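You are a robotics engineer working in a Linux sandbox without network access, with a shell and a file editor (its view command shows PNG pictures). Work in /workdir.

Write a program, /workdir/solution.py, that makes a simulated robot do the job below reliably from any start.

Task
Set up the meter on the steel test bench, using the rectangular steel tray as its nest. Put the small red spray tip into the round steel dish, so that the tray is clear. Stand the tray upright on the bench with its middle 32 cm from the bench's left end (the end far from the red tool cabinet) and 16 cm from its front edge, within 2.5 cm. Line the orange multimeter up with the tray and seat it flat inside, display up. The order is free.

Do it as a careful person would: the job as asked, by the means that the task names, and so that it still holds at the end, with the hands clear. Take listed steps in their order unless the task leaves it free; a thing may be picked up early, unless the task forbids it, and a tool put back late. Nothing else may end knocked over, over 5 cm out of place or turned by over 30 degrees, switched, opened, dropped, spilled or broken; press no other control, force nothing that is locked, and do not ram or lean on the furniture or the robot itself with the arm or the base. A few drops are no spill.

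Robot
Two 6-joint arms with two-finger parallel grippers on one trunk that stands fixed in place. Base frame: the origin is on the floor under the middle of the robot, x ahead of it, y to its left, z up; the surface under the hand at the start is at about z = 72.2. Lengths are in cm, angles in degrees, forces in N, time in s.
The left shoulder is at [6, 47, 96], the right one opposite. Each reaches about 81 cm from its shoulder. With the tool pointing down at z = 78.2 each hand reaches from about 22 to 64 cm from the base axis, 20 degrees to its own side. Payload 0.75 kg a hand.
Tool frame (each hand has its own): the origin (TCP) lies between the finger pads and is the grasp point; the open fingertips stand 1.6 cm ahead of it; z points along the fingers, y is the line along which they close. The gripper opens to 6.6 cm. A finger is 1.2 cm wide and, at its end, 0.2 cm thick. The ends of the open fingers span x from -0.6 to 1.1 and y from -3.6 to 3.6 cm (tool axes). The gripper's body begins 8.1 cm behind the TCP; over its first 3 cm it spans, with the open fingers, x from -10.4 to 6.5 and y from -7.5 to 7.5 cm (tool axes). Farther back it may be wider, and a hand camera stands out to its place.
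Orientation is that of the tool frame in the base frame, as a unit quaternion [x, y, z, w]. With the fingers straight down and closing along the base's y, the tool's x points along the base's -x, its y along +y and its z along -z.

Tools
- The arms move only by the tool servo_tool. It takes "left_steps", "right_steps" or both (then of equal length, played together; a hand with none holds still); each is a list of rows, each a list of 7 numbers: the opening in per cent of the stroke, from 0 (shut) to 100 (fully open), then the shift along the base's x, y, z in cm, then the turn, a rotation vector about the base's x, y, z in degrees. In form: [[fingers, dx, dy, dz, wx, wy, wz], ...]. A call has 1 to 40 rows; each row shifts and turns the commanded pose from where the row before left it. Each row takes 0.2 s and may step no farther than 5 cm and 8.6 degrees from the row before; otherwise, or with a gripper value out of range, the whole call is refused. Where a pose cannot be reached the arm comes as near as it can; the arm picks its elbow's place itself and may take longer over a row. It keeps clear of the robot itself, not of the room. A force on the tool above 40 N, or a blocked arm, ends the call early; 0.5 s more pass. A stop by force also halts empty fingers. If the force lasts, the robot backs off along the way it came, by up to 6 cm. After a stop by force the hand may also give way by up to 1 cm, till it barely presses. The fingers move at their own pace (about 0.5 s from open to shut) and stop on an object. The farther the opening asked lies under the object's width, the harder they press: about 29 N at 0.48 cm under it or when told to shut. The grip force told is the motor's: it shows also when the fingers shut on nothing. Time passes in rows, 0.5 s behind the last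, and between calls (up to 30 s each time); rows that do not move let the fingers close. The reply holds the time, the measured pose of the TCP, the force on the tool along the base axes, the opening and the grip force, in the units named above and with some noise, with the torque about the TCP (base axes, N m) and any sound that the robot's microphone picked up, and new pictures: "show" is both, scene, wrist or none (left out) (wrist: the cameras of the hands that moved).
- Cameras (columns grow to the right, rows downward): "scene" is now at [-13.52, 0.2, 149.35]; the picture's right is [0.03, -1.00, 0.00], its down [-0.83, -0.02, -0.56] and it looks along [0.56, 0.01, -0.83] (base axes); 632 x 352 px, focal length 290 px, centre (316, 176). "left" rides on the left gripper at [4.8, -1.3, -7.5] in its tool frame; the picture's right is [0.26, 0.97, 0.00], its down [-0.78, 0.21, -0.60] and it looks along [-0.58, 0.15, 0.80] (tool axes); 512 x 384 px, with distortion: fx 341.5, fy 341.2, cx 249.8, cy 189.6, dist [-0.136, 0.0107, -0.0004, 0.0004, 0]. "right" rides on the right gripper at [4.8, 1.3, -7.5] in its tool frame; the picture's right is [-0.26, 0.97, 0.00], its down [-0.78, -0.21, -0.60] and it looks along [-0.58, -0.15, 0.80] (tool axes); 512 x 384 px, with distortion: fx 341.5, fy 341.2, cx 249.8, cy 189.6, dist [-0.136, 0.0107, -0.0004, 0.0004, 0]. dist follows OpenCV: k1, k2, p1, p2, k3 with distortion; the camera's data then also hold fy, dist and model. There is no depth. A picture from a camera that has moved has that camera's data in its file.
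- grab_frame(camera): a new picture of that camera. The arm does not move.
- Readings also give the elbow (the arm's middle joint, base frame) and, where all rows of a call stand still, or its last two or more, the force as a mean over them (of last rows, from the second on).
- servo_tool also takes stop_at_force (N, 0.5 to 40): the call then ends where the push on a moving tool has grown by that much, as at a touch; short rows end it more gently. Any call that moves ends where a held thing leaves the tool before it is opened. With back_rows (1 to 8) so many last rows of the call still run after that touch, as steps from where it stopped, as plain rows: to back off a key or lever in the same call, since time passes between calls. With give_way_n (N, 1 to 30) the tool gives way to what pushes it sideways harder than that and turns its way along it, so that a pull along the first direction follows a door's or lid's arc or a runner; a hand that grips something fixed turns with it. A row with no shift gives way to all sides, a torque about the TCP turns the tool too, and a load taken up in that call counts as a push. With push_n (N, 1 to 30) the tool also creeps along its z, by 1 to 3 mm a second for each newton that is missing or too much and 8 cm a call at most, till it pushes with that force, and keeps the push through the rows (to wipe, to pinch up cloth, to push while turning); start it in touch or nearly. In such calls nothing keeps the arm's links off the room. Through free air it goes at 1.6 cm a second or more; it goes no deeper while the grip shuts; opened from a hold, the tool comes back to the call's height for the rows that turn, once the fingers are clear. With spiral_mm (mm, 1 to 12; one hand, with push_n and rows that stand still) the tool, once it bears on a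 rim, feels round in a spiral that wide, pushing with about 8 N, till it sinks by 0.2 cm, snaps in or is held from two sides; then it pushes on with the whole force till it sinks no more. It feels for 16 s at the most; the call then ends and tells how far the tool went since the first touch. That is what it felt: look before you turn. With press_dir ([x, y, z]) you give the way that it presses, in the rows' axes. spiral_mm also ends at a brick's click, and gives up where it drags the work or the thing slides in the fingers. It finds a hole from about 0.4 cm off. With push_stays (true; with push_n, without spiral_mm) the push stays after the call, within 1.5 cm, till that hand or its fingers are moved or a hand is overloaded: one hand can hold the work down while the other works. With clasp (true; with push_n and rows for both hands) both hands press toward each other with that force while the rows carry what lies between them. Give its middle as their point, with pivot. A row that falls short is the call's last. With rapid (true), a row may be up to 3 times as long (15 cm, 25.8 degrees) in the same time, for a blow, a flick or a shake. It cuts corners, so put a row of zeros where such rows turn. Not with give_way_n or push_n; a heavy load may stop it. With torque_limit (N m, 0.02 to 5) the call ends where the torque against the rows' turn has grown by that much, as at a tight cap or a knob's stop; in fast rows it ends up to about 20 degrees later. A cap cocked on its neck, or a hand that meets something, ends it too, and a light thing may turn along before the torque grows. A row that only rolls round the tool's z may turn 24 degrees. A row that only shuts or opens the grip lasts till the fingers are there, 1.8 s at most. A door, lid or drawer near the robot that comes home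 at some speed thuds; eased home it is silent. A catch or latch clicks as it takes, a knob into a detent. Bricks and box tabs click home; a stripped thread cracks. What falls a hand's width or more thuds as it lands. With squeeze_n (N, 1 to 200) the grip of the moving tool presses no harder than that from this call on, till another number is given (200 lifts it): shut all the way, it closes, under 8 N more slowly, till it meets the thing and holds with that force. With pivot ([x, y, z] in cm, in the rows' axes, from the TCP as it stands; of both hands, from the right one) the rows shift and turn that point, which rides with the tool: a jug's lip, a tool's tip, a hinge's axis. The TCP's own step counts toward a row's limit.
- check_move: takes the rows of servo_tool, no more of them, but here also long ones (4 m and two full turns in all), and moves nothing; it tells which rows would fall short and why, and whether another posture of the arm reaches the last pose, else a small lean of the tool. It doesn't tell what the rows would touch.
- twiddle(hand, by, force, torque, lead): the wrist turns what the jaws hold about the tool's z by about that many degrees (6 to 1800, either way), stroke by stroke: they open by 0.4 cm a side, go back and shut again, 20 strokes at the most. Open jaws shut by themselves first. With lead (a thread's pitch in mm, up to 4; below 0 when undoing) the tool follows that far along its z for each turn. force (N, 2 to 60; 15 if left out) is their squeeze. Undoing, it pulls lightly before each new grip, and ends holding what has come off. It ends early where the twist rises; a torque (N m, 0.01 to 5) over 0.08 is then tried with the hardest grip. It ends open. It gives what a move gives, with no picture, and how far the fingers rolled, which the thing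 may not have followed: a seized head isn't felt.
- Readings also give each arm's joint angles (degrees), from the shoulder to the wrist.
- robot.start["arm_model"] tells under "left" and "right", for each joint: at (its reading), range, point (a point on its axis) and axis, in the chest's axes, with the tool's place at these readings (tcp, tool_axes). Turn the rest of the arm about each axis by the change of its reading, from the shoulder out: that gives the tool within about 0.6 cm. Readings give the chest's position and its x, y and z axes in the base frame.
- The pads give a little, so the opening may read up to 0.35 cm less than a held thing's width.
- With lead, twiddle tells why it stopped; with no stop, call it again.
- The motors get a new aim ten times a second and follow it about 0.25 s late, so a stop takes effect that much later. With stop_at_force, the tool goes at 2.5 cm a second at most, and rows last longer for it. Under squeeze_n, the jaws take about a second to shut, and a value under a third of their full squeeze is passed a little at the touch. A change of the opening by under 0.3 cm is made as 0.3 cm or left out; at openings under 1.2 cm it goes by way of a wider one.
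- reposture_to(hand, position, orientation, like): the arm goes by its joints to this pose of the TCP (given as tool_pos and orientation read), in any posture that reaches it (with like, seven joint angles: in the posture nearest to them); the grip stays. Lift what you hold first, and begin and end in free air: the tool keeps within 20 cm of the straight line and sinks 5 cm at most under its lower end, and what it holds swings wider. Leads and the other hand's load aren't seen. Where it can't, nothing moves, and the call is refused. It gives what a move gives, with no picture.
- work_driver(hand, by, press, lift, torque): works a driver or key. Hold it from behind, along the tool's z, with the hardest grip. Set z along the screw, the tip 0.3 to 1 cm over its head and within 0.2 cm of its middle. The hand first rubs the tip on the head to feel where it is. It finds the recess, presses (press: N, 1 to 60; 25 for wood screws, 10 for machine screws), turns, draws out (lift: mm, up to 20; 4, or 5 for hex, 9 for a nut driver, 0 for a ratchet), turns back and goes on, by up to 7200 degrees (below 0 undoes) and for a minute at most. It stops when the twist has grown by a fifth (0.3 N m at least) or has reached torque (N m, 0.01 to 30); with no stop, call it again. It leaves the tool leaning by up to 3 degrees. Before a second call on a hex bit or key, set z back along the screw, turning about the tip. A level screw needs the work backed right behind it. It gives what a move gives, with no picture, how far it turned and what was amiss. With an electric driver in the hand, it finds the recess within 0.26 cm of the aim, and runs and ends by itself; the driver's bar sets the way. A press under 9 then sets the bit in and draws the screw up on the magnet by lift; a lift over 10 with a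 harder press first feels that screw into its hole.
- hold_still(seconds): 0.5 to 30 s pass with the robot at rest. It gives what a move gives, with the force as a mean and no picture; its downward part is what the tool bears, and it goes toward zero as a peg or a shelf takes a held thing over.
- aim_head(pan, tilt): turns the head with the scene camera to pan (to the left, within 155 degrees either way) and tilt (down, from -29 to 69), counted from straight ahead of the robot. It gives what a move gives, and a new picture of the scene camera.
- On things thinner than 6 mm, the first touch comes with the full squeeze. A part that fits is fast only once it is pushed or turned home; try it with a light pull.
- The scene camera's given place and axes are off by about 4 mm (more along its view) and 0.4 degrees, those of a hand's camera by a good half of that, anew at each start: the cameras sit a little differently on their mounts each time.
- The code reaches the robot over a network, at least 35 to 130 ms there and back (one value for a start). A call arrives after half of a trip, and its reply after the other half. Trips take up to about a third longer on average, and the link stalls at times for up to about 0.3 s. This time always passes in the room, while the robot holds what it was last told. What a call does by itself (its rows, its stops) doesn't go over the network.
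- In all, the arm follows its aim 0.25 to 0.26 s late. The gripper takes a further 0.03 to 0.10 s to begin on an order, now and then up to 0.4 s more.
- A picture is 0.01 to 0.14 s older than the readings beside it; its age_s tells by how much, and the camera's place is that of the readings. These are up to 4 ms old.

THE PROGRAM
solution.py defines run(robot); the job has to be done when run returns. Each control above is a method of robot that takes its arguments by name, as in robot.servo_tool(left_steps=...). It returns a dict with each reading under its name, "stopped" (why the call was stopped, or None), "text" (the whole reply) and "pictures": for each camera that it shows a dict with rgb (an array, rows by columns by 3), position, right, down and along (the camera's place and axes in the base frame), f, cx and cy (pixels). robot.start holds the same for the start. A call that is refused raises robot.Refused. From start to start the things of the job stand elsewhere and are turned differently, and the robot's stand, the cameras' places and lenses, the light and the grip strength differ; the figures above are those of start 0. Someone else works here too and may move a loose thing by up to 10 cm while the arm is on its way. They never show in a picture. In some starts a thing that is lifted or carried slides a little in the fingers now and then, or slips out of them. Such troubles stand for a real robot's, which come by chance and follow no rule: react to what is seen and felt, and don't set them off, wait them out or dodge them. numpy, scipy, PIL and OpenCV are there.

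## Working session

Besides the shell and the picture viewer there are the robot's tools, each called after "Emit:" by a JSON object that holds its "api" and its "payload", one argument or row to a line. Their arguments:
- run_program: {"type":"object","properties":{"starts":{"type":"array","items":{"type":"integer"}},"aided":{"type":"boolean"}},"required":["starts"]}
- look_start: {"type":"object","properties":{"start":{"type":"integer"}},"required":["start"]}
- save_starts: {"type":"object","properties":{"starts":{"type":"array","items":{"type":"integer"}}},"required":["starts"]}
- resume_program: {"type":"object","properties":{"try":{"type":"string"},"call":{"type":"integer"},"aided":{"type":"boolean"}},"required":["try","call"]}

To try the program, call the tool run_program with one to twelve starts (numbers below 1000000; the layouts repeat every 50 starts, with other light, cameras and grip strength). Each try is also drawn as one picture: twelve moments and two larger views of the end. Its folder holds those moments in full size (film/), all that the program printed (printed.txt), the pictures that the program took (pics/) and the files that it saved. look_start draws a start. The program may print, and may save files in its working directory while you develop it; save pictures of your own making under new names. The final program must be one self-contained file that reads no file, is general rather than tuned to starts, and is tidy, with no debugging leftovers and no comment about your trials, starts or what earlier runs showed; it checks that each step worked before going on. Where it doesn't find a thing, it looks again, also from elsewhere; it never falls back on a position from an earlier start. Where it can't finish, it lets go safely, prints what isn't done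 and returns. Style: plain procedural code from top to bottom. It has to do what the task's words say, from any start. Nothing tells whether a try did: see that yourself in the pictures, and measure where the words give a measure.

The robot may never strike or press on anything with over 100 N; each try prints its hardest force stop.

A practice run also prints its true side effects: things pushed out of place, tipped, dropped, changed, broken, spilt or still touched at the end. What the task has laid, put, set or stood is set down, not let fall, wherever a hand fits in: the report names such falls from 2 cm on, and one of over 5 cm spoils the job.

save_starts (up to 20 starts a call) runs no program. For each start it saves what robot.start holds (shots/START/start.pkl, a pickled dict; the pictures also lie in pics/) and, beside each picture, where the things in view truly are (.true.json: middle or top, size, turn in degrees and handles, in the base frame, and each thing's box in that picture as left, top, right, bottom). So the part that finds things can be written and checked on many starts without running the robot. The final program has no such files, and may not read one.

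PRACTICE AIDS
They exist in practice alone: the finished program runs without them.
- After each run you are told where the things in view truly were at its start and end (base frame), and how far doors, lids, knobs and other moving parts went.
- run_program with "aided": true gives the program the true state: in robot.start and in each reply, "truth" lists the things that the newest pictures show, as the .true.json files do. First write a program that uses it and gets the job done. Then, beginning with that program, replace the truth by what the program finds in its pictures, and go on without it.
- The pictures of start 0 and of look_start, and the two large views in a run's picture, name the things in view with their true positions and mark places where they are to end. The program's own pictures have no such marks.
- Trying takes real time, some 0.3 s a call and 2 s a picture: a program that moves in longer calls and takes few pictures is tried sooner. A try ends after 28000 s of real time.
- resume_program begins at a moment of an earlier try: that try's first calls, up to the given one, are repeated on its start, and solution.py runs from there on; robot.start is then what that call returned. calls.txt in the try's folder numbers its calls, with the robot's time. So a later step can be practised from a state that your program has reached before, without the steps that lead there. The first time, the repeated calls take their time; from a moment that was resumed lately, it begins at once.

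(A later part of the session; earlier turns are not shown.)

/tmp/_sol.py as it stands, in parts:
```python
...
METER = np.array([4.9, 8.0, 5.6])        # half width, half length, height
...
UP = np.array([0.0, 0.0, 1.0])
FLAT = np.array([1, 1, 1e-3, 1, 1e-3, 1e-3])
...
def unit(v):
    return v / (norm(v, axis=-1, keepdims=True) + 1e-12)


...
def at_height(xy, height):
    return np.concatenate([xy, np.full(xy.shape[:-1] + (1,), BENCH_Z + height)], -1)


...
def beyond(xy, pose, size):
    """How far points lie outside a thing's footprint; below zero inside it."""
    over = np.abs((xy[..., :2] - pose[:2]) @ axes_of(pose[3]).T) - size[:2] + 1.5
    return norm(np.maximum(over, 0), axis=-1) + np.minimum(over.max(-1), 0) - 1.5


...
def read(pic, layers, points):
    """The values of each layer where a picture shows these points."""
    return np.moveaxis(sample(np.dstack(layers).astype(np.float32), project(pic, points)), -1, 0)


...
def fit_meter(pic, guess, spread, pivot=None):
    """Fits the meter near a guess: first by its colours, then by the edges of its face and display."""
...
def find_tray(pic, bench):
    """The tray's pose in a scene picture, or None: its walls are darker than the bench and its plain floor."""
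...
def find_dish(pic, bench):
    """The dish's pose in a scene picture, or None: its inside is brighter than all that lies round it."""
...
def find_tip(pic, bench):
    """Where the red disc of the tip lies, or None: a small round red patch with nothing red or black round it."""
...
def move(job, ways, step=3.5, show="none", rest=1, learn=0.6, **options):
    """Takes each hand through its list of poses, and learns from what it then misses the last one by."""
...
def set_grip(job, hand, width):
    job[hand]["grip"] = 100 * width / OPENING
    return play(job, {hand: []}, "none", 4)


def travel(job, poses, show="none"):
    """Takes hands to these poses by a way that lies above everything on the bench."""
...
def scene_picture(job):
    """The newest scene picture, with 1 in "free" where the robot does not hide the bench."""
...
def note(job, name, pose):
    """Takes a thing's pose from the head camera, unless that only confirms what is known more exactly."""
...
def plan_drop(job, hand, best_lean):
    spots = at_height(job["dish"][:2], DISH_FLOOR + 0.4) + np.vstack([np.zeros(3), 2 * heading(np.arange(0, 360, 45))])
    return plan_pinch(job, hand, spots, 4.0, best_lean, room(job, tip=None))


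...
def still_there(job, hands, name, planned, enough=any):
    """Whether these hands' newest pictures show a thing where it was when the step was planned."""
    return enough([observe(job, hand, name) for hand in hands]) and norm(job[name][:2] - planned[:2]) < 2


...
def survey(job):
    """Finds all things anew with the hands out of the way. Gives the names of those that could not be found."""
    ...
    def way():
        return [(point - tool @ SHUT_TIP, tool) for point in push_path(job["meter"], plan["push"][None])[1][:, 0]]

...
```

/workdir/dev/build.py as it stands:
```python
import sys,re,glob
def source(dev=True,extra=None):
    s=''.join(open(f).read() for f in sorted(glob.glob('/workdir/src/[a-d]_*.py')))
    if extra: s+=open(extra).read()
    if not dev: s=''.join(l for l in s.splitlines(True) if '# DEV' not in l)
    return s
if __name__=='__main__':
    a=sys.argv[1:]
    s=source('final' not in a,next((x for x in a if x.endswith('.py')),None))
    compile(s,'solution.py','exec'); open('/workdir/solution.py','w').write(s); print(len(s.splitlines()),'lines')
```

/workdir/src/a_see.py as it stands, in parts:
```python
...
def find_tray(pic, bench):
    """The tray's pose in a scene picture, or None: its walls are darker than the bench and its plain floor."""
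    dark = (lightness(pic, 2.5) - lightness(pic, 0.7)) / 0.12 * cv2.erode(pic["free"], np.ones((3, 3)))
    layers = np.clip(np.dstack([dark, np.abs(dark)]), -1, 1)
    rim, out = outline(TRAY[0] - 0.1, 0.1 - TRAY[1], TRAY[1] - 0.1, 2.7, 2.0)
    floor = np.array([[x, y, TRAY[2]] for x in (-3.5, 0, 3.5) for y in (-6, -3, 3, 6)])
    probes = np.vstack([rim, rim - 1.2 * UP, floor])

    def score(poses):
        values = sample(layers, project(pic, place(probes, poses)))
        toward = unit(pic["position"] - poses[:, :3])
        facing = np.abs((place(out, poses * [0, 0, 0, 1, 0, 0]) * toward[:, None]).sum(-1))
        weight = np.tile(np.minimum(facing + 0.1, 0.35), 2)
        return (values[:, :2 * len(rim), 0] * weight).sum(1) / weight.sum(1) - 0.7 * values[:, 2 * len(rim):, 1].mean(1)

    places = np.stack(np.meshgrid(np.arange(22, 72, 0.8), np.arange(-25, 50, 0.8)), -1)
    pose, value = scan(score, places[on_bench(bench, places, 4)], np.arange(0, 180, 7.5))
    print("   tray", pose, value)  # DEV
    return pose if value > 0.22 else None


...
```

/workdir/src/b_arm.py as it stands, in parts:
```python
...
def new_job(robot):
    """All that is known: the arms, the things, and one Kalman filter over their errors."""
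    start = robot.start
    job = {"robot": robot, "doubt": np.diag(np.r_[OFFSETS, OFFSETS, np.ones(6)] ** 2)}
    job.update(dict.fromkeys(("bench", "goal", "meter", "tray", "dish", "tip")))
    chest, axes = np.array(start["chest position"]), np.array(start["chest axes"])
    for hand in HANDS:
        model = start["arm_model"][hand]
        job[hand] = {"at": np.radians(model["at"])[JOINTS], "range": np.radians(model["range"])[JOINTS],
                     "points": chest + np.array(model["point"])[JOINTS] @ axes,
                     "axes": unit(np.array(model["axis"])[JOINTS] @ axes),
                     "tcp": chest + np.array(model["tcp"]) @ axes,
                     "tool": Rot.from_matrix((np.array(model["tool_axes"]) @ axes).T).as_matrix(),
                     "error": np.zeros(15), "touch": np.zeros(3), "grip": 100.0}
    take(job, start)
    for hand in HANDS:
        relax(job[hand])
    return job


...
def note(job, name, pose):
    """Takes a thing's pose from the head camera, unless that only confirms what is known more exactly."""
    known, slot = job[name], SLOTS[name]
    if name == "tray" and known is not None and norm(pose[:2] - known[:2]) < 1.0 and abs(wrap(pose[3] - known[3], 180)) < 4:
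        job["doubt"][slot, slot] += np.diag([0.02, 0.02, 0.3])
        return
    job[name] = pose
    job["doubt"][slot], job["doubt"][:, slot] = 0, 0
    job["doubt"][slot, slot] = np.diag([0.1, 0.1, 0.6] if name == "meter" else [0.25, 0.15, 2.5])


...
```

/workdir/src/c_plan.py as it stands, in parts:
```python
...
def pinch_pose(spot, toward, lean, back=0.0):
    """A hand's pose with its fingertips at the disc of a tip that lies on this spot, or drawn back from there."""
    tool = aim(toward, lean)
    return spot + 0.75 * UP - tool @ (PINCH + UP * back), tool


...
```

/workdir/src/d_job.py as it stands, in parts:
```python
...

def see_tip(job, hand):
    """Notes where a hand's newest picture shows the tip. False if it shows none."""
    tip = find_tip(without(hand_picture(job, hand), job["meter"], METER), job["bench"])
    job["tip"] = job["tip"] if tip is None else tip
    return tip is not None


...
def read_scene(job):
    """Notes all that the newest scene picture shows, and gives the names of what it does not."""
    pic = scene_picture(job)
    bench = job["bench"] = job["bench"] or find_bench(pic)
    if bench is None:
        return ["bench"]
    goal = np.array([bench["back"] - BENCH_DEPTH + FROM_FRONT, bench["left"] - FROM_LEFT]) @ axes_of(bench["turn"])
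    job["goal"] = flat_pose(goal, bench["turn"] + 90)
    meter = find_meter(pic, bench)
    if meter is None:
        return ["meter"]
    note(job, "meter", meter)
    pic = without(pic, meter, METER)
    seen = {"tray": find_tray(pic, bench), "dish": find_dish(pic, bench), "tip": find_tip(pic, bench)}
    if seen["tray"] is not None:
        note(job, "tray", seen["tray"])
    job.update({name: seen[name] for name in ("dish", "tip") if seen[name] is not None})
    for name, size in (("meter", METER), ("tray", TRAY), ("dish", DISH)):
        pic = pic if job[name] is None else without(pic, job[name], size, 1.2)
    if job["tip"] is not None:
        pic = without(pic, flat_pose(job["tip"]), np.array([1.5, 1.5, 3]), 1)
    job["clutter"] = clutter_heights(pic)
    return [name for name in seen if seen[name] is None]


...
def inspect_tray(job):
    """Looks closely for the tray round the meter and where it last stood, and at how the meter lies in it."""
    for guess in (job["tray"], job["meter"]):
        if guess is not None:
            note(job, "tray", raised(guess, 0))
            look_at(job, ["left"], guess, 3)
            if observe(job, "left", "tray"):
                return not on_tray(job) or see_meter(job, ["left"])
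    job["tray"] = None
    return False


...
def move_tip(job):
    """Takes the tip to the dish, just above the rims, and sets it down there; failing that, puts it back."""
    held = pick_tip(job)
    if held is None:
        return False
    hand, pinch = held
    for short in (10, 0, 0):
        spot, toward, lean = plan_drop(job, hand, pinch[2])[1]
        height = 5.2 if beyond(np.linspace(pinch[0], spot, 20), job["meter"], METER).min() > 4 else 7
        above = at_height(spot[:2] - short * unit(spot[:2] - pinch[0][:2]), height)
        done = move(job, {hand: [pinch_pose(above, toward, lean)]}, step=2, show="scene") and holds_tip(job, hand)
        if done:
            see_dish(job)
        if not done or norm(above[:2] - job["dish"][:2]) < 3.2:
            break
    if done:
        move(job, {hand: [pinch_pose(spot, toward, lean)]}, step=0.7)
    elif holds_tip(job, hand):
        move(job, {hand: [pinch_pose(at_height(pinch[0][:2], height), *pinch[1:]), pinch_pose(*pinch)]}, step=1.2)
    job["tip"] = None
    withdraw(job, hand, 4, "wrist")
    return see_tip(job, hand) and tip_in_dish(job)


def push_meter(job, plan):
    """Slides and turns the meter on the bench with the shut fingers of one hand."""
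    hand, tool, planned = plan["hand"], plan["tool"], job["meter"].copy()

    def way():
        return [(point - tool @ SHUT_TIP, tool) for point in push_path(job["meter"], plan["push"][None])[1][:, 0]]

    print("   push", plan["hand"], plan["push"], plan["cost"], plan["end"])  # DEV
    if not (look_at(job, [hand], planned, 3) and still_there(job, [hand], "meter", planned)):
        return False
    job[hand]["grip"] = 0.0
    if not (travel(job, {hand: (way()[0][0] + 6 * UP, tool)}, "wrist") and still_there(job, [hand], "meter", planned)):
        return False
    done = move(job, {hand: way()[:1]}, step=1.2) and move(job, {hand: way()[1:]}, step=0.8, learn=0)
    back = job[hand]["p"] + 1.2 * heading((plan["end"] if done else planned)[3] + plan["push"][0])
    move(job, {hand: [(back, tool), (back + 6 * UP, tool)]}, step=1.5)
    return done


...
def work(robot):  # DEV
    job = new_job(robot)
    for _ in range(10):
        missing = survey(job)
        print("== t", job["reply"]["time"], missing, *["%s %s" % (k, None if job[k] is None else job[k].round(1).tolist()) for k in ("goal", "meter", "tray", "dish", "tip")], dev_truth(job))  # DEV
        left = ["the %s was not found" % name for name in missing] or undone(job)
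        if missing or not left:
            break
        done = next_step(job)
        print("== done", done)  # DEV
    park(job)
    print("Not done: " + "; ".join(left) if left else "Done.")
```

View /workdir/viz/m.png

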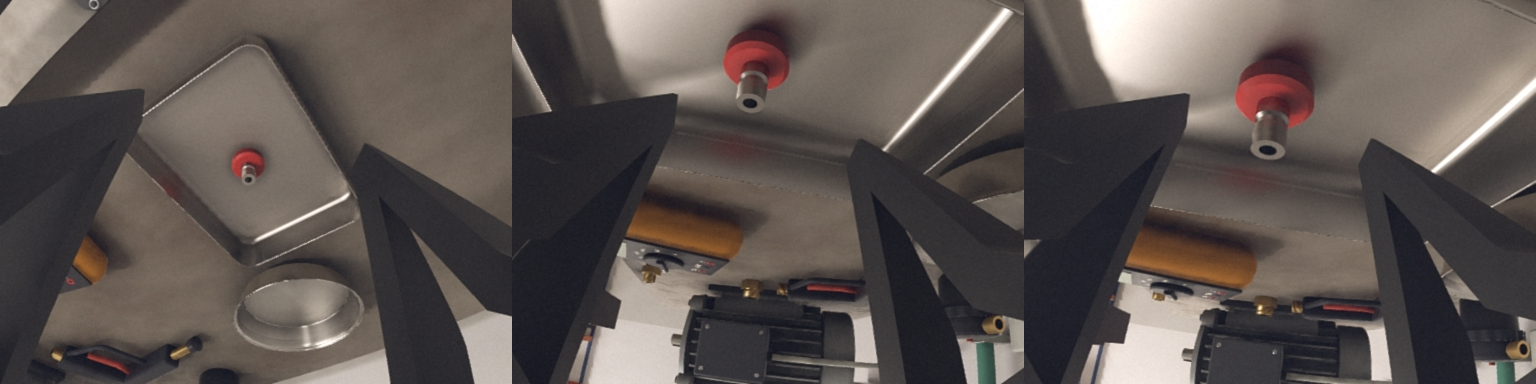

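```bash
cd /workdir; cp -r src src_v2; python3 - <<'EOF'
import re
def sub(f,a,b):
    s=open(f).read(); assert s.count(a)==1,(f,a,s.count(a)); open(f,'w').write(s.replace(a,b))
A,B,C,D=['src/%s.py'%n for n in ('a_see','b_arm','c_plan','d_job')]
sub(A,'''    """The tray's pose in a scene picture, or None: its walls are darker than the bench and its plain floor."""''',
'''    """The tray's likeliest pose in a scene picture and whether that is sure: its walls are darker than the bench
    and its plain floor."""''')
sub(A,'''    return pose if value > 0.22 else None
''','''    return pose, value > 0.34
''')
sub(B,'norm(pose[:2] - known[:2]) < 1.0 and','norm(pose[:2] - known[:2]) < 0.6 and')
sub(B,'("bench", "goal", "meter", "tray", "dish", "tip")','("bench", "goal", "meter", "tray", "likely tray", "dish", "tip")')
sub(D,'''    seen = {"tray": find_tray(pic, bench), "dish": find_dish(pic, bench), "tip": find_tip(pic, bench)}
    if seen["tray"] is not None:
        note(job, "tray", seen["tray"])
''','''    job["likely tray"], sure = find_tray(pic, bench)
    seen = {"tray": job["likely tray"] if sure else None, "dish": find_dish(pic, bench), "tip": find_tip(pic, bench)}
    if sure:
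        note(job, "tray", seen["tray"])
''')
sub(D,'''    """Looks closely for the tray round the meter and where it last stood, and at how the meter lies in it."""
    for guess in (job["tray"], job["meter"]):
''','''    """Looks closely for the tray wherever it may stand, and at how the meter lies in it."""
    for guess in (job["tray"], job["likely tray"], job["meter"]):
''')
sub(D,'''    job[hand]["grip"] = 0.0
    if not (travel(job, {hand: (way()[0][0] + 6 * UP, tool)}, "wrist") and still_there(job, [hand], "meter", planned)):
        return False
    done = move(job''','''    if not (travel(job, {hand: (way()[0][0] + 6 * UP, tool)}, "both")
            and (still_there(job, [hand], "meter", planned) or scene_shows_meter(job))):
        return False
    done = set_grip(job, hand, 0) and move(job''')
sub(D,'''def see_tip(job, hand):''','''def scene_shows_meter(job):
    """Whether the newest scene picture shows the meter where it is thought to lie."""
    fit = fit_meter(scene_picture(job), job["meter"], FLAT * [2, 2, 1, 8, 1, 1])
    print("   scene_shows_meter", fit["pose"] - job["meter"], fit["view"], fit["found"])  # DEV
    return fit["view"] > 0.3 and fit["found"] > 0.75 and norm(fit["pose"][:2] - job["meter"][:2]) < 1.5


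def see_tip(job, hand):''')
sub(D,'''    for _ in range(10):
        missing = survey(job)''','''    for step in range(13):
        missing = survey(job)''')
sub(D,'''        if missing or not left:
            break
''','''        if missing or not left or step == 12:
            break
''')
sub(D,'''    for short in (10, 0, 0):
        spot, toward, lean = plan_drop(job, hand, pinch[2])[1]
        height = 5.2 if beyond(np.linspace(pinch[0], spot, 20), job["meter"], METER).min() > 4 else 7
        above = at_height(spot[:2] - short * unit(spot[:2] - pinch[0][:2]), height)
''','''    for short, height in ((11, 4.5), (10.5, 5.2), (0, 5.2), (0, 5.2)):
        spot, toward, lean = plan_drop(job, hand, pinch[2])[1]
        height = height if beyond(np.linspace(pinch[0], spot, 20), job["meter"], METER).min() > 4 else 7
        above = at_height(spot[:2] - short * unit(spot[:2] - pinch[0][:2]), height)
''')
sub(C,'return spot + 0.75 * UP - tool','return spot + 0.85 * UP - tool')
EOF
python3 dev/build.py
```

```text
1331 lines
```

Emit:
{"api": "run_program", "payload": {
  "starts": [13,26,0,2,7,22],
  "aided": true
}}

```text
start 13: the program ran to its end; ended at 116 s after 51 calls; force stops 0; side effects: none; picture: runs/020_start13/film.png
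truly, at the start (base frame, cm): red spray tip middle [40.2, 22.0, 74.0], turned -90.0 degrees; parts dish top [56.3, 4.3, 73.6], turned 105.0 degrees; steel drip tray middle [40.2, 22.0, 73.9], turned -90.0 degrees; the steel test bench top [42.0, 15.0, 72.2], turned -90.0 degrees; orange multimeter middle [31.0, -12.3, 75.0], turned 78.0 degrees; drip tray top [40.2, 22.0, 72.6], turned -90.0 degrees; steel parts dish middle [56.3, 4.3, 74.3], turned 105.0 degrees; brass hose nipple middle [27.0, -36.2, 73.9], turned -50.0 degrees; black spray gun middle [53.5, -23.7, 73.8], turned -80.0 degrees; brass hose union middle [44.2, -39.4, 73.7], turned -110.0 degrees; black filter housing middle [70.2, -18.3, 76.6], turned -90.0 degrees
truly, at the end (base frame, cm): red spray tip middle [56.8, 4.8, 75.0], turned -52.0 degrees; parts dish top [56.3, 4.3, 73.6], turned 105.0 degrees; steel drip tray middle [36.6, 10.4, 73.9], turned -92.0 degrees; the steel test bench top [42.0, 15.0, 72.2], turned -90.0 degrees; orange multimeter middle [36.5, 10.5, 75.4], turned 87.0 degrees; motor shaft middle [32.8, -59.4, 83.5], turned to 0.0 degrees (shut 0.0, open 360.0); brass hose nipple middle [27.0, -36.2, 73.9], turned -50.0 degrees; brass hose union middle [44.2, -39.4, 73.7], turned -110.0 degrees
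truly, parts that move: motor shaft turns from 0 (shut) to 360 (open) degrees: 0 at the start, 0 to 0 on the way, 0 at the end
['== done T', '== done T', '== done T'] Done.

start 26: the program ran to its end; ended at 282 s after 95 calls; force stops 0; side effects: none; picture: runs/020_start26/film.png
truly, at the start (base frame, cm): red spray tip middle [37.0, 13.3, 74.0], turned -90.0 degrees; parts dish top [57.0, -8.5, 73.6], turned -156.0 degrees; steel drip tray middle [37.0, 13.3, 73.9], turned -90.0 degrees; the steel test bench top [42.0, 10.0, 72.2], turned -90.0 degrees; orange multimeter middle [33.2, -18.1, 75.0], turned 3.0 degrees; drip tray top [37.0, 13.3, 72.6], turned -90.0 degrees; steel parts dish middle [57.0, -8.5, 74.3], turned -156.0 degrees; brass hose nipple middle [27.0, -41.2, 73.9], turned -50.0 degrees; black spray gun middle [50.3, -32.4, 73.8], turned -80.0 degrees
truly, at the end (base frame, cm): red spray tip middle [57.4, -8.4, 75.0], turned -128.0 degrees; parts dish top [57.0, -8.5, 73.6], turned -156.0 degrees; steel drip tray middle [37.2, 5.1, 73.9], turned -90.0 degrees; the steel test bench top [42.0, 10.0, 72.2], turned -90.0 degrees; orange multimeter middle [31.2, -16.0, 75.0], turned -93.0 degrees; drip tray top [37.2, 5.1, 72.6], turned -90.0 degrees; brass hose nipple middle [27.0, -41.2, 73.9], turned -50.0 degrees; motor shaft middle [32.8, -64.4, 83.5], turned to 0.0 degrees (shut 0.0, open 360.0); brass hose union middle [41.0, -48.1, 73.7], turned -110.0 degrees; black spray gun middle [50.3, -32.4, 73.8], turned -80.0 degrees
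truly, parts that move: motor shaft turns from 0 (shut) to 360 (open) degrees: 0 at the start, 0 to 0 on the way, 0 at the end
['== done F', '== done T', '== done T', '== done T', '== done T', '== done F', '== done F', '== done F', '== done F', '== done F', '== done F', '== done F'] Not done: the meter is not seated in the tray

start 0: the program ran to its end; ended at 282 s after 96 calls; force stops 0; side effects: none; picture: runs/020_start0/film.png
truly, at the start (base frame, cm): red spray tip middle [38.6, 22.0, 74.0], turned -90.0 degrees; parts dish top [53.3, 2.8, 73.6], turned -103.0 degrees; steel drip tray middle [38.6, 22.0, 73.9], turned -90.0 degrees; the steel test bench top [37.0, 15.0, 72.2], turned -90.0 degrees; orange multimeter middle [27.4, -6.4, 75.0], turned 5.0 degrees; drip tray top [38.6, 22.0, 72.6], turned -90.0 degrees; steel parts dish middle [53.3, 2.8, 74.3], turned -103.0 degrees; black spray gun middle [51.9, -23.7, 73.8], turned -80.0 degrees; brass hose nipple middle [22.0, -36.2, 73.9], turned -50.0 degrees; black filter housing middle [68.6, -18.3, 76.6], turned -90.0 degrees; brass hose union middle [42.6, -39.4, 73.7], turned -110.0 degrees
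truly, at the end (base frame, cm): red spray tip middle [53.5, 2.9, 75.0], turned -81.0 degrees; parts dish top [53.3, 2.8, 73.6], turned -103.0 degrees; steel drip tray middle [32.2, 10.2, 73.9], turned -90.0 degrees; the steel test bench top [37.0, 15.0, 72.2], turned -90.0 degrees; orange multimeter middle [36.8, -14.7, 75.0], turned -86.0 degrees; drip tray top [32.2, 10.2, 72.6], turned -90.0 degrees; motor shaft middle [27.8, -59.4, 83.5], turned to 0.0 degrees (shut 0.0, open 360.0); brass hose nipple middle [22.0, -36.2, 73.9], turned -50.0 degrees; brass hose union middle [42.6, -39.4, 73.7], turned -110.0 degrees; black spray gun middle [51.9, -23.7, 73.8], turned -80.0 degrees
truly, parts that move: motor shaft turns from 0 (shut) to 360 (open) degrees: 0 at the start, 0 to 0 on the way, 0 at the end; speed dial of the drive turns from 0 (shut) to 240 (open) degrees: 0 at the start, 0 to 0 on the way, 0 at the end
['== done T', '== done T', '== done F', '== done T', '== done T', '== done T', '== done F', '== done F', '== done F', '== done F', '== done F', '== done F'] Not done: the meter is not seated in the tray

start 2: the program ran to its end; ended at 300 s after 101 calls; force stops 0; side effects: none; picture: runs/020_start2/film.png
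truly, at the start (base frame, cm): red spray tip middle [39.8, 22.0, 74.0], turned -90.0 degrees; parts dish top [59.8, 7.0, 73.6], turned -90.0 degrees; steel drip tray middle [39.8, 22.0, 73.9], turned -90.0 degrees; the steel test bench top [37.0, 15.0, 72.2], turned -90.0 degrees; orange multimeter middle [28.1, -8.9, 75.0], turned 38.0 degrees; drip tray top [39.8, 22.0, 72.6], turned -90.0 degrees; drive isolator middle [68.6, -11.1, 120.9], turned to 0.0 degrees (shut 0.0, open 90.0); steel parts dish middle [59.8, 7.0, 74.3], turned -90.0 degrees; black spray gun middle [53.1, -23.7, 73.8], turned -80.0 degrees; brass hose nipple middle [22.0, -36.2, 73.9], turned -50.0 degrees
truly, at the end (base frame, cm): red spray tip middle [59.6, 7.4, 75.0], turned -25.0 degrees; parts dish top [59.8, 7.0, 73.6], turned -90.0 degrees; steel drip tray middle [32.3, 10.8, 73.9], turned -91.0 degrees; the steel test bench top [37.0, 15.0, 72.2], turned -90.0 degrees; orange multimeter middle [32.5, -7.8, 75.0], turned 86.0 degrees; drip tray top [32.3, 10.8, 72.6], turned -91.0 degrees; motor shaft middle [27.8, -59.4, 83.5], turned to 0.0 degrees (shut 0.0, open 360.0); brass hose nipple middle [22.0, -36.2, 73.9], turned -50.0 degrees; brass hose union middle [43.8, -39.4, 73.7], turned -110.0 degrees; speed dial of the drive middle [67.5, -59.6, 113.9], turned to 0.0 degrees (shut 0.0, open 240.0)
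truly, parts that move: drive isolator turns from 0 (shut) to 90 (open) degrees: 0 at the start, 0 to 0 on the way, 0 at the end; motor shaft turns from 0 (shut) to 360 (open) degrees: 0 at the start, 0 to 0 on the way, 0 at the end; speed dial of the drive turns from 0 (shut) to 240 (open) degrees: 0 at the start, 0 to 0 on the way, 0 at the end; run key of the drive slides from 0 (shut) to 4 (open) mm: -0 at the start, -0 to -0 on the way, -0 at the end
['== done T', '== done T', '== done T', '== done T', '== done F', '== done F', '== done T', '== done F', '== done F', '== done F', '== done F', '== done F'] Not done: the tip is not in the dish; the meter is not seated in the tray

start 7: the program ran to its end; ended at 180 s after 68 calls; force stops 0; side effects: none; picture: runs/020_start7/film.png
truly, at the start (base frame, cm): red spray tip middle [44.8, 27.0, 74.0], turned -90.0 degrees; parts dish top [64.8, 12.0, 73.6], turned -90.0 degrees; steel drip tray middle [44.8, 27.0, 73.9], turned -90.0 degrees; the steel test bench top [42.0, 20.0, 72.2], turned -90.0 degrees; orange multimeter middle [30.4, -3.6, 75.0], turned 16.0 degrees; drip tray top [44.8, 27.0, 72.6], turned -90.0 degrees; brass hose nipple middle [27.0, -31.2, 73.9], turned -50.0 degrees; steel parts dish middle [64.8, 12.0, 74.3], turned -90.0 degrees; brass hose union middle [48.8, -34.4, 73.7], turned -110.0 degrees; black spray gun middle [58.1, -18.7, 73.8], turned -80.0 degrees
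truly, at the end (base frame, cm): red spray tip middle [65.1, 12.8, 75.0], turned -56.0 degrees; parts dish top [64.8, 12.0, 73.6], turned -90.0 degrees; steel drip tray middle [37.7, 15.5, 73.9], turned -90.0 degrees; the steel test bench top [42.0, 20.0, 72.2], turned -90.0 degrees; orange multimeter middle [38.0, 15.7, 75.4], turned 89.0 degrees; motor shaft middle [32.8, -54.4, 83.5], turned to 0.0 degrees (shut 0.0, open 360.0); brass hose nipple middle [27.0, -31.2, 73.9], turned -50.0 degrees; brass hose union middle [48.8, -34.4, 73.7], turned -110.0 degrees
truly, parts that move: motor shaft turns from 0 (shut) to 360 (open) degrees: 0 at the start, 0 to 0 on the way, 0 at the end
['== done T', '== done T', '== done T', '== done T', '== done F', '== done T'] Done.

start 22: the program ran to its end; ended at 228 s after 90 calls; force stops 0; side effects: none; picture: runs/020_start22/film.png
truly, at the start (base frame, cm): red spray tip middle [42.7, 27.0, 74.0], turned -90.0 degrees; parts dish top [62.7, 12.0, 73.6], turned -90.0 degrees; steel drip tray middle [42.7, 27.0, 73.9], turned -90.0 degrees; the steel test bench top [42.0, 20.0, 72.2], turned -90.0 degrees; orange multimeter middle [31.6, -9.9, 75.0], turned -133.0 degrees; drip tray top [42.7, 27.0, 72.6], turned -90.0 degrees; steel parts dish middle [62.7, 12.0, 74.3], turned -90.0 degrees; brass hose nipple middle [27.0, -31.2, 73.9], turned -50.0 degrees; black spray gun middle [56.0, -18.7, 73.8], turned -80.0 degrees; brass hose union middle [46.7, -34.4, 73.7], turned -110.0 degrees; black filter housing middle [72.7, -13.3, 76.6], turned -90.0 degrees
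truly, at the end (base frame, cm): red spray tip middle [60.9, 13.2, 75.0], turned -133.0 degrees; parts dish top [62.7, 12.0, 73.6], turned -90.0 degrees; steel drip tray middle [36.1, 14.5, 73.9], turned -90.0 degrees; the steel test bench top [42.0, 20.0, 72.2], turned -90.0 degrees; orange multimeter middle [36.1, 14.8, 75.4], turned -90.0 degrees; motor shaft middle [32.8, -54.4, 83.5], turned to 0.0 degrees (shut 0.0, open 360.0); brass hose nipple middle [27.0, -31.2, 73.9], turned -50.0 degrees; brass hose union middle [46.7, -34.4, 73.7], turned -110.0 degrees
truly, parts that move: motor shaft turns from 0 (shut) to 360 (open) degrees: 0 at the start, 0 to 0 on the way, 0 at the end
['== done T', '== done T', '== done T', '== done T', '== done T', '== done F', '== done F', '== done T'] Done.
```

```bash
cd /workdir; for s in 26 0 2 7 22; do echo "=== $s"; grep -E "^==|push|plan_|carry_meter|Stop|scene_shows" runs/020_start$s/dev.txt | sed -E 's/np.float64//g; s/, 72.2//g; s/, -?0.0, -?0.0//g; s/goal \[[^]]*\]//' | cut -c1-200 | head -34; done
```

```text
=== 26
== t 4.4 []  meter [33.2, -17.6, 363.5] tray [36.6, 13.5, 91.3] dish [56.8, -8.5, 0.8] tip [36.8, 13.7] tip(37.0 13.3 74.0 -90 0) tray(37.0 13.3 73.9 -90 0) meter(33.2 -18.1 75.0 3 0)
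   push right [180.    5.8 -20.    7.5] 0.07948247862439162 [ 40.06 -15.8   72.2  425.95   0.     0.  ]
   scene_shows_meter [ 2.31  3.88 -0.    1.6  -0.    0.  ] 0.8615384615384616 0.7946428571428571
== done False
== t 18.9 []  meter [35.2, -9.4, 4.8] tray [36.6, 13.5, 91.3] dish [57.1, -8.1, 3.8] tip [36.8, 13.7] tip(37.0 13.3 74.0 -90 0) tray(37.0 13.3 73.9 -90 0) meter(35.2 -9.9 75.0 5 0)
   push right [ 0.  -5.8 20.   7.5] 0.18500000000000005 [ 28.1   -8.64  72.2  -57.69   0.     0.  ]
   scene_shows_meter [-0.04  0.01 -0.    0.02  0.    0.  ] 1.0 1.0
== done True
== t 48.8 []  meter [27.6, -7.6, 314.5] tray [36.6, 13.5, 91.3] dish [57.1, -8.0, 4.0] tip [36.8, 13.7] tip(37.0 13.3 74.0 -90 0) tray(37.0 13.3 73.9 -90 0) meter(27.7 -8.1 75.0 -45 0)
   push right [180.   -5.8   0.    7.5] 0.030041274935390844 [ 29.97 -14.5   72.2  263.59   0.     0.  ]
== done True
== t 76.5 []  meter [31.2, -15.4, -93.4] tray [36.6, 13.5, 91.3] dish [57.1, -8.0, 3.7] tip [36.8, 13.7] tip(37.0 13.3 74.0 -90 0) tray(37.0 13.3 73.9 -90 0) meter(31.2 -16.0 75.0 -93 0)
   plan_tray left (0, 0, -90, 0) 0.0
== done True
== t 101.0 []  meter [31.2, -15.4, -93.3] tray [36.8, 5.3, 90.8] dish [57.1, -8.0, 3.0] tip [36.9, 5.5] tip(37.1 5.1 74.0 -90 0) tray(37.1 5.1 73.9 -90 0) meter(31.2 -16.0 75.0 -93 0)
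   plan_tip ((0.6027766422876911), 'right', 5.4, (array([36.88,  5.47, 72.6 ]), (74.51268105177203), 27)) ((0.3879719294846323), (array([57.05, -7.98, 74.  ]), (37.37943519172488), 27))
== done True
== t 133.7 []  meter [31.2, -15.4, -93.4] tray [37.0, 5.5, 90.0] dish [57.0, -8.0, 3.0] tip [57.9, -7.8] tip(57.4 -8.4 75.0 -128 0) tray(37.2 5.1 73.9 -90 0) meter(31.2 -16.0 75.0 -93 0)
   carry_meter [0.1] {'left': (-94.95415566739746), 'right': (90.04584433260254)}
== done False
== t 154.8 []  meter [31.2, -15.4, -93.4] tray [37.0, 5.5, 90.0] dish [57.0, -7.9, -2.9] tip [57.8, -7.8] tip(57.4 -8.4 75.0 -128 0) tray(37.2 5.1 73.9 -90 0) meter(31.2 -16.0 75.0 -93 0)
   carry_meter [0.1] {'left': (-94.98704437549321), 'right': (90.01295562450679)}
== done False
== t 175.8 []  meter [31.2, -15.4, -93.4] tray [37.0, 5.6, 90.0] dish [56.9, -8.3, 0.6] tip [57.9, -7.8] tip(57.4 -8.4 75.0 -128 0) tray(37.2 5.1 73.9 -90 0) meter(31.2 -16.0 75.0 -93 0)
   carry_meter [0.1] {'left': (-95.01190098748916), 'right': (89.98809901251084)}
== done False
== t 197.0 []  meter [31.2, -15.4, -93.4] tray [37.0, 5.6, 90.0] dish [57.1, -7.9, 2.2] tip [57.9, -7.8] tip(57.4 -8.4 75.0 -128 0) tray(37.2 5.1 73.9 -90 0) meter(31.2 -16.0 75.0 -93 0)
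   carry_meter [0.1] {'left': (-95.01117058122844), 'right': (89.98882941877156)}
== done False
== t 218.3 []  meter [31.2, -15.4, -93.4] tray [37.0, 5.6, 90.0] dish [57.0, -8.1, 2.9] tip [57.9, -7.8] tip(57.4 -8.4 75.0 -128 0) tray(37.2 5.1 73.9 -90 0) meter(31.2 -16.0 75.0 -93 0)
   carry_meter [0.1] {'left': (-95.00202843428016), 'right': (89.99797156571984)}
== done False
== t 239.8 []  meter [31.2, -15.4, -93.4] tray [37.0, 5.6, 90.0] dish [57.1, -7.9, 1.6] tip [57.9, -7.8] tip(57.4 -8.4 75.0 -128 0) tray(37.2 5.1 73.9 -90 0) meter(31.2 -16.0 75.0 -93 0)
   carry_meter [0.1] {'left': (-94.98690389657413), 'right': (90.01309610342587)}
=== 0
== t 4.3 []  meter [27.8, -6.3, 365.1] tray [38.9, 21.9, 90.3] dish [53.8, 2.6, 2.4] tip [38.7, 22.0] tip(38.6 22.0 74.0 -90 0) tray(38.6 22.0 73.9 -90 0) meter(27.4 -6.4 75.0 5 0)
   push right [90.  -2.7 20.   7.5] 0.2796918306257139 [ 28.03 -13.56  72.2  318.84   0.     0.  ]
   scene_shows_meter [ 0.02 -0.   -0.    0.55  0.   -0.  ] 0.4461538461538462 1.0
== done True
== t 30.7 []  meter [29.6, -17.2, -22.2] tray [38.9, 21.9, 90.3] dish [53.8, 2.6, 3.0] tip [38.8, 22.0] tip(38.6 22.0 74.0 -90 0) tray(38.6 22.0 73.9 -90 0) meter(29.2 -17.4 75.0 -22 0)
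   push right [270.   -2.7  20.    7.5] 0.26326075845396935 [ 32.68 -10.59  72.2  -68.48   0.     0.  ]
   scene_shows_meter [ 0.    0.06 -0.    0.47  0.    0.  ] 0.8538461538461538 1.0
== done True
== t 60.7 []  meter [32.4, -5.2, -43.6] tray [38.9, 21.9, 90.3] dish [53.8, 2.5, 2.7] tip [38.7, 22.0] tip(38.6 22.0 74.0 -90 0) tray(38.6 22.0 73.9 -90 0) meter(32.1 -5.5 75.0 -42 0)
   push right [180.   -5.8   0.    7.5] 0.12088667231440715 [ 35.   -12.    72.2  -94.43   0.     0.  ]
   scene_shows_meter [ 0.04  0.25 -0.    0.65  0.    0.  ] 0.2923076923076923 1.0
== done False
== t 76.0 []  meter [32.4, -5.2, -43.6] tray [38.9, 21.9, 90.3] dish [53.8, 2.5, 2.8] tip [38.8, 22.0] tip(38.6 22.0 74.0 -90 0) tray(38.6 22.0 73.9 -90 0) meter(32.1 -5.5 75.0 -42 0)
   push right [180.   -5.8   0.    7.5] 0.12081835638220476 [ 35.   -12.    72.2  -94.47   0.     0.  ]
== done True
== t 101.7 []  meter [37.1, -14.4, -85.8] tray [38.9, 21.9, 90.3] dish [53.8, 2.6, 3.1] tip [38.8, 22.0] tip(38.6 22.0 74.0 -90 0) tray(38.6 22.0 73.9 -90 0) meter(36.8 -14.7 75.0 -86 0)
   plan_tray left (0, 0, -90, 0) 0.0
== done True
== t 126.5 []  meter [37.1, -14.4, -85.8] tray [32.3, 10.0, 89.9] dish [53.8, 2.5, 3.0] tip [32.5, 10.2] tip(32.2 10.1 74.0 -90 0) tray(32.2 10.2 73.9 -90 0) meter(36.8 -14.7 75.0 -86 0)
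   plan_tip ((0.8278904640249485), 'left', 5.4, (array([32.51, 10.2 , 72.6 ]), (-54.24237973822507), 9)) ((0.7297793529138374), (array([53.79,  2.53, 74.  ]), (-42.94608449724577), 27))
== done True
== t 156.8 []  meter [37.1, -14.5, -85.8] tray [32.5, 10.1, 89.7] dish [53.8, 2.9, 2.8] tip [54.6, 3.2] tip(53.5 2.9 75.0 -81 0) tray(32.2 10.2 73.9 -90 0) meter(36.8 -14.7 75.0 -86 0)
   carry_meter [0.09] {'left': (-90.27593117223155), 'right': (89.72406882776845)}
== done False
== t 177.5 []  meter [37.1, -14.4, -85.8] tray [32.6, 10.2, 90.0] dish [53.8, 2.4, 3.3] tip [54.6, 3.2] tip(53.5 2.9 75.0 -81 0) tray(32.2 10.2 73.9 -90 0) meter(36.8 -14.7 75.0 -86 0)
   carry_meter [0.08] {'left': (-89.96841767221026), 'right': (90.03158232778974)}
== done False
== t 198.5 []  meter [37.1, -14.4, -85.9] tray [32.6, 10.2, 90.1] dish [53.8, 2.9, 2.3] tip [54.6, 3.2] tip(53.5 2.9 75.0 -81 0) tray(32.2 10.2 73.9 -90 0) meter(36.8 -14.7 75.0 -86 0)
   carry_meter [0.08] {'left': (-89.91293058906884), 'right': (90.08706941093116)}
== done False
== t 219.4 []  meter [37.1, -14.4, -85.8] tray [32.6, 10.3, 90.1] dish [53.8, 2.9, 3.6] tip [54.6, 3.2] tip(53.5 2.9 75.0 -81 0) tray(32.2 10.2 73.9 -90 0) meter(36.8 -14.7 75.0 -86 0)
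   carry_meter [0.08] {'left': (-89.89114372138803), 'right': (90.10885627861197)}
== done False
== t 240.4 []  meter [37.1, -14.4, -85.8] tray [32.6, 10.3, 90.1] dish [53.8, 2.9, 3.3] tip [54.6, 3.1] tip(53.5 2.9 75.0 -81 0) tray(32.2 10.2 73.9 -90 0) meter(36.8 -14.7 75.0 -86 0)
=== 2
== t 4.4 []  meter [28.7, -8.1, 38.1] tray [40.2, 22.8, 90.7] dish [28.7, -38.0, 0.5] tip [40.2, 23.0] tip(39.8 22.0 74.0 -90 0) tray(39.8 22.0 73.9 -90 0) meter(28.1 -8.9 75.0 38 0)
   push right [180.    5.8   0.    7.5] 0.0 [31.96 -1.61 72.2  89.    0.    0.  ]
== done True
== t 28.8 []  meter [33.7, 0.2, 84.2] tray [40.2, 22.8, 90.7] dish [60.8, 8.0, 3.5] tip [40.2, 22.9] tip(39.8 22.0 74.0 -90 0) tray(39.8 22.0 73.9 -90 0) meter(33.1 -0.7 75.0 84 0)
   push left [0.  0.  0.  7.5] 0.0 [32.96 -7.3  72.2  84.2   0.    0.  ]
== done True
== t 53.8 []  meter [33.1, -7.0, 85.8] tray [40.2, 22.8, 90.7] dish [28.5, -38.1, 1.1] tip [40.2, 22.9] tip(39.8 22.0 74.0 -90 0) tray(39.8 22.0 73.9 -90 0) meter(32.5 -7.8 75.0 86 0)
   plan_tray left (0, 0, -90, 0) 0.0
== done True
== t 92.7 []  meter [32.9, -7.0, 85.6] tray [47.8, 9.8, 177.5] dish [60.7, 8.0, -3.3] tip [32.5, 11.4] tip(32.2 10.5 74.0 -90 0) tray(32.2 10.7 73.9 -90 0) meter(32.5 -7.8 75.0 86 0)
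   plan_tip ((1.0868614837123856), 'left', 5.4, (array([32.48, 11.39 ]), (-98.37133452877063), 36)) ((0.6302154490822659), (array([60.68,  7.95, 74.  ]), (-35.52875227682955), 36))
== done True
== t 125.7 []  meter [33.1, -7.0, 85.8] tray [33.8, 10.2, 90.0] dish [28.5, -37.9, 0.6] tip [61.2, 8.5] tip(59.6 7.4 75.0 -25 0) tray(33.3 9.6 73.9 -90 0) meter(32.5 -7.8 75.0 86 0)
   plan_tip ((4.532616222876042), 'right', 5.4, (array([61.16,  8.48 ]), (45.16629549262686), 45)) ((0.7456076433450882), (array([ 28.54, -37.87,  74.  ]), (112.05796916065829), 18))
== done False
== t 148.1 []  meter [33.1, -7.0, 85.8] tray [33.8, 10.3, 89.9] dish [28.5, -37.9, 1.0] tip [61.2, 8.4] tip(59.6 7.4 75.0 -25 0) tray(33.3 9.6 73.9 -90 0) meter(32.5 -7.8 75.0 86 0)
   plan_tip ((4.5262102894864995), 'right', 5.4, (array([61.18,  8.44 ]), (45.136319232186025), 45)) ((0.7471753129393949), (array([ 28.51, -37.92,  74.  ]), (111.99109211099183), 18))
== done False
== t 168.4 []  meter [33.1, -7.0, 85.8] tray [33.8, 10.3, 89.9] dish [60.8, 7.9, 0.2] tip [61.2, 8.5] tip(59.6 7.4 75.0 -25 0) tray(33.3 9.6 73.9 -90 0) meter(32.5 -7.8 75.0 86 0)
   plan_tray left (0, 0, -90, 0) 0.0
== done True
== t 193.4 []  meter [33.1, -7.0, 85.8] tray [33.5, 10.7, 89.3] dish [28.5, -37.9, 1.1] tip [61.2, 8.5] tip(59.6 7.4 75.0 -25 0) tray(32.3 10.8 73.9 -91 0) meter(32.5 -7.8 75.0 86 0)
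   plan_tip ((4.523706495525803), 'right', 5.4, (array([61.17,  8.45 ]), (45.147490748524994), 45)) ((0.7438948342940717), (array([ 28.54, -37.93,  74.  ]), (111.93725648699912), 18))
== done False
== t 213.8 []  meter [33.1, -7.0, 85.7] tray [33.4, 10.8, 89.2] dish [28.5, -37.9, 1.1] tip [61.2, 8.5] tip(59.6 7.4 75.0 -25 0) tray(32.3 10.8 73.9 -91 0) meter(32.5 -7.8 75.0 86 0)
   plan_tip ((4.536310442091095), 'right', 5.4, (array([61.16,  8.5  ]), (45.1759745697211), 45)) ((0.7465817847364582), (array([ 28.52, -37.91,  74.  ]), (112.00460811085378), 18))
== done False
== t 234.7 []  meter [33.1, -7.0, 85.8] tray [33.3, 10.9, 89.1] dish [28.5, -37.9, 0.8] tip [61.2, 8.5] tip(59.6 7.4 75.0 -25 0) tray(32.3 10.8 73.9 -91 0) meter(32.5 -7.8 75.0 86 0)
   plan_tip ((4.536547450848035), 'right', 5.4, (array([61.18,  8.47 ]), (45.154625505133176), 45)) ((0.7472745930474437), (array([ 28.51, -37.94,  74.  ]), (111.944262773338), 18))
== done False
== t 255.3 []  meter [33.1, -7.0, 85.8] tray [33.3, 10.9, 89.1] dish [28.5, -37.9, 0.7] tip [61.2, 8.4] tip(59.6 7.4 75.0 -25 0) tray(32.3 10.8 73.9 -91 0) meter(32.5 -7.8 75.0 86 0)
   plan_tip ((4.5218357253947925), 'right', 5.4, (array([61.18,  8.44 ]), (45.13511134318143), 45)) ((0.7466574958700956), (array([ 28.52, -37.91,  74.  ]), (112.00341869255041), 18))
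== done False
== t 275.8 []  meter [33.1, -7.0, 85.8] tray [33.2, 11.0, 89.1] dish [28.5, -37.9, 0.9] tip [61.2, 8.5] tip(59.6 7.4 75.0 -25 0) tray(32.3 10.8 73.9 -91 0) meter(32.5 -7.8 75.0 86 0)
=== 7
== t 4.6 []  meter [30.4, -3.1, 15.0] tray [45.3, 27.4, 90.7] dish [65.4, 12.4, -0.9] tip [45.1, 27.5] tip(44.8 27.0 74.0 -90 0) tray(44.8 27.0 73.9 -90 0) meter(30.4 -3.6 75.0 16 0)
   push right [180.    5.8 -20.    7.5] 0.4045493661578681 [36.81  0.05 72.2  77.48  0.    0.  ]
   scene_shows_meter [-0.07  0.05 -0.   -0.27 -0.    0.  ] 0.7461538461538462 0.9484536082474226
== done True
== t 31.2 []  meter [38.2, 1.5, 67.4] tray [45.3, 27.4, 90.7] dish [65.5, 12.2, -3.1] tip [45.1, 27.5] tip(44.8 27.0 74.0 -90 0) tray(44.8 27.0 73.9 -90 0) meter(38.2 1.0 75.0 68 0)
   push left [0.  2.9 0.  7.5] 0.0 [36.96 -5.83 72.2  92.85  0.    0.  ]
== done True
== t 57.7 []  meter [36.5, -6.0, 87.3] tray [45.3, 27.4, 90.7] dish [65.5, 12.1, -2.0] tip [45.2, 27.5] tip(44.8 27.0 74.0 -90 0) tray(44.8 27.0 73.9 -90 0) meter(36.5 -6.5 75.0 88 0)
   plan_tray left (0, 0, -90, 0) 0.0
== done True
== t 82.8 []  meter [36.5, -6.0, 87.3] tray [37.8, 15.7, 90.4] dish [65.5, 12.1, -2.6] tip [37.8, 16.0] tip(37.7 15.5 74.0 -90 0) tray(37.7 15.5 73.9 -90 0) meter(36.5 -6.5 75.0 88 0)
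   plan_tip ((1.496837883238457), 'left', 5.4, (array([37.79, 16.02, 72.6 ]), (-89.2856810941983), 27)) ((1.0507064230733363), (array([65.51, 12.13, 74.  ]), (-15.3873361218585), 36))
== done True
== t 118.3 []  meter [36.5, -6.0, 87.2] tray [37.9, 15.8, 89.7] dish [32.7, -33.0, 2.8] tip [66.4, 13.3] tip(65.1 12.8 75.0 -56 0) tray(37.7 15.5 73.9 -90 0) meter(36.5 -6.5 75.0 88 0)
   plan_tip ((9.331001403148633), 'left', 5.4, (array([66.37, 13.29 ]), (-29.20027948603802), 36)) ((7.968774676473635), (array([ 32.65, -33.  ,  74.  ]), (-71.58333441427138), 45))
== done False
== t 122.1 []  meter [36.5, -6.0, 87.3] tray [37.9, 15.8, 89.7] dish [65.4, 12.2, -1.5] tip [66.3, 13.3] tip(65.1 12.8 75.0 -56 0) tray(37.7 15.5 73.9 -90 0) meter(36.5 -6.5 75.0 88 0)
   carry_meter [0.13] {'left': (-90.2718436700845), 'right': (89.7281563299155)}
== done True
== t 176.7 []  meter [38.3, 16.3, 72.6, 89.7, 1.9, -1.7] tray [37.9, 15.9, 89.7] dish [65.3, 12.3, -4.0] tip [66.4, 13.3] tip(65.1 12.8 75.0 -56 0) tray(37.7 15.5 73.9 -90 0) meter(38.0 15.7 75.4 89 0
=== 22
== t 4.6 []  meter [30.9, -9.9, 227.1] tray [41.4, 26.4, 90.4] dish [61.6, 11.9, 5.2] tip [41.8, 26.4] tip(42.7 27.0 74.0 -90 0) tray(42.7 27.0 73.9 -90 0) meter(31.6 -9.9 75.0 -133 0)
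   push right [  0.    5.8 -20.    5. ] 0.06 [ 34.15  -6.22  72.2  268.73   0.     0.  ]
== done True
== t 28.1 []  meter [34.8, -4.4, -96.1] tray [41.4, 26.4, 90.4] dish [61.5, 11.8, -6.5] tip [41.8, 26.4] tip(42.7 27.0 74.0 -90 0) tray(42.7 27.0 73.9 -90 0) meter(35.6 -4.3 75.0 -96 0)
   push left [180.    0.  -20.    2.5] 0.06 [ 33.81  -6.64  72.2  -91.18   0.     0.  ]
== done True
== t 52.2 []  meter [34.4, -6.4, -92.4] tray [41.4, 26.4, 90.4] dish [61.5, 11.8, 4.9] tip [41.8, 26.4] tip(42.7 27.0 74.0 -90 0) tray(42.7 27.0 73.9 -90 0) meter(35.2 -6.3 75.0 -92 0)
   plan_tray left (0, 0, -90, 0) 0.0
== done True
== t 75.8 []  meter [34.4, -6.4, -92.4] tray [34.8, 13.5, 89.7] dish [61.6, 11.8, -6.3] tip [34.9, 13.8] tip(35.8 14.2 74.0 -90 0) tray(35.8 14.1 73.9 -90 0) meter(35.2 -6.3 75.0 -92 0)
   plan_tip ((0.937362309767985), 'left', 5.4, (array([34.85, 13.84, 72.6 ]), (11.025530423643971), 27)) ((0.5182686450156005), (array([61.61, 11.83, 74.  ]), (-47.31511925303907), 36))
== done True
== t 108.8 []  meter [34.4, -6.4, -92.5] tray [35.3, 12.4, 90.0] dish [61.6, 11.9, 5.2] tip [60.4, 13.0] tip(60.9 13.2 75.0 -133 0) tray(36.3 12.9 73.9 -91 0) meter(35.2 -6.3 75.0 -92 0)
   plan_tray left (0, 0, -90, 0) 0.0
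== done True
== t 132.0 []  meter [34.4, -6.4, -92.4] tray [35.0, 13.8, 90.8] dish [61.6, 11.9, 5.1] tip [60.4, 13.0] tip(60.9 13.2 75.0 -133 0) tray(36.1 14.5 73.9 -90 0) meter(35.2 -6.3 75.0 -92 0)
   carry_meter [0.08] {'left': (-89.1960132705111), 'right': (90.8039867294889)}
== done False
== t 152.0 []  meter [34.4, -6.4, -92.4] tray [35.0, 13.8, 90.8] dish [61.6, 11.9, 4.6] tip [60.4, 13.0] tip(60.9 13.2 75.0 -133 0) tray(36.1 14.5 73.9 -90 0) meter(35.2 -6.3 75.0 -92 0)
   carry_meter [0.08] {'left': (-89.1960132705111), 'right': (90.8039867294889)}
== done False
== t 172.1 []  meter [34.4, -6.4, -92.4] tray [35.0, 13.8, 90.8] dish [61.6, 11.9, 5.0] tip [60.4, 13.0] tip(60.9 13.2 75.0 -133 0) tray(36.1 14.5 73.9 -90 0) meter(35.2 -6.3 75.0 -92 0)
   carry_meter [0.08] {'left': (-89.1960132705111), 'right': (90.8039867294889)}
== done True
== t 224.6 []  meter [35.4, 14.5, 72.3, 269.9, 0.2, -0.6] tray [35.2, 14.3, 90.4] dish [61.6, 11.9, 5.0] tip [60.3, 13.0] tip(60.9 13.2 75.0 -133 0) tray(36.1 14.5 73.9 -90 0) meter(36.1 14.8 75.4 -90
```

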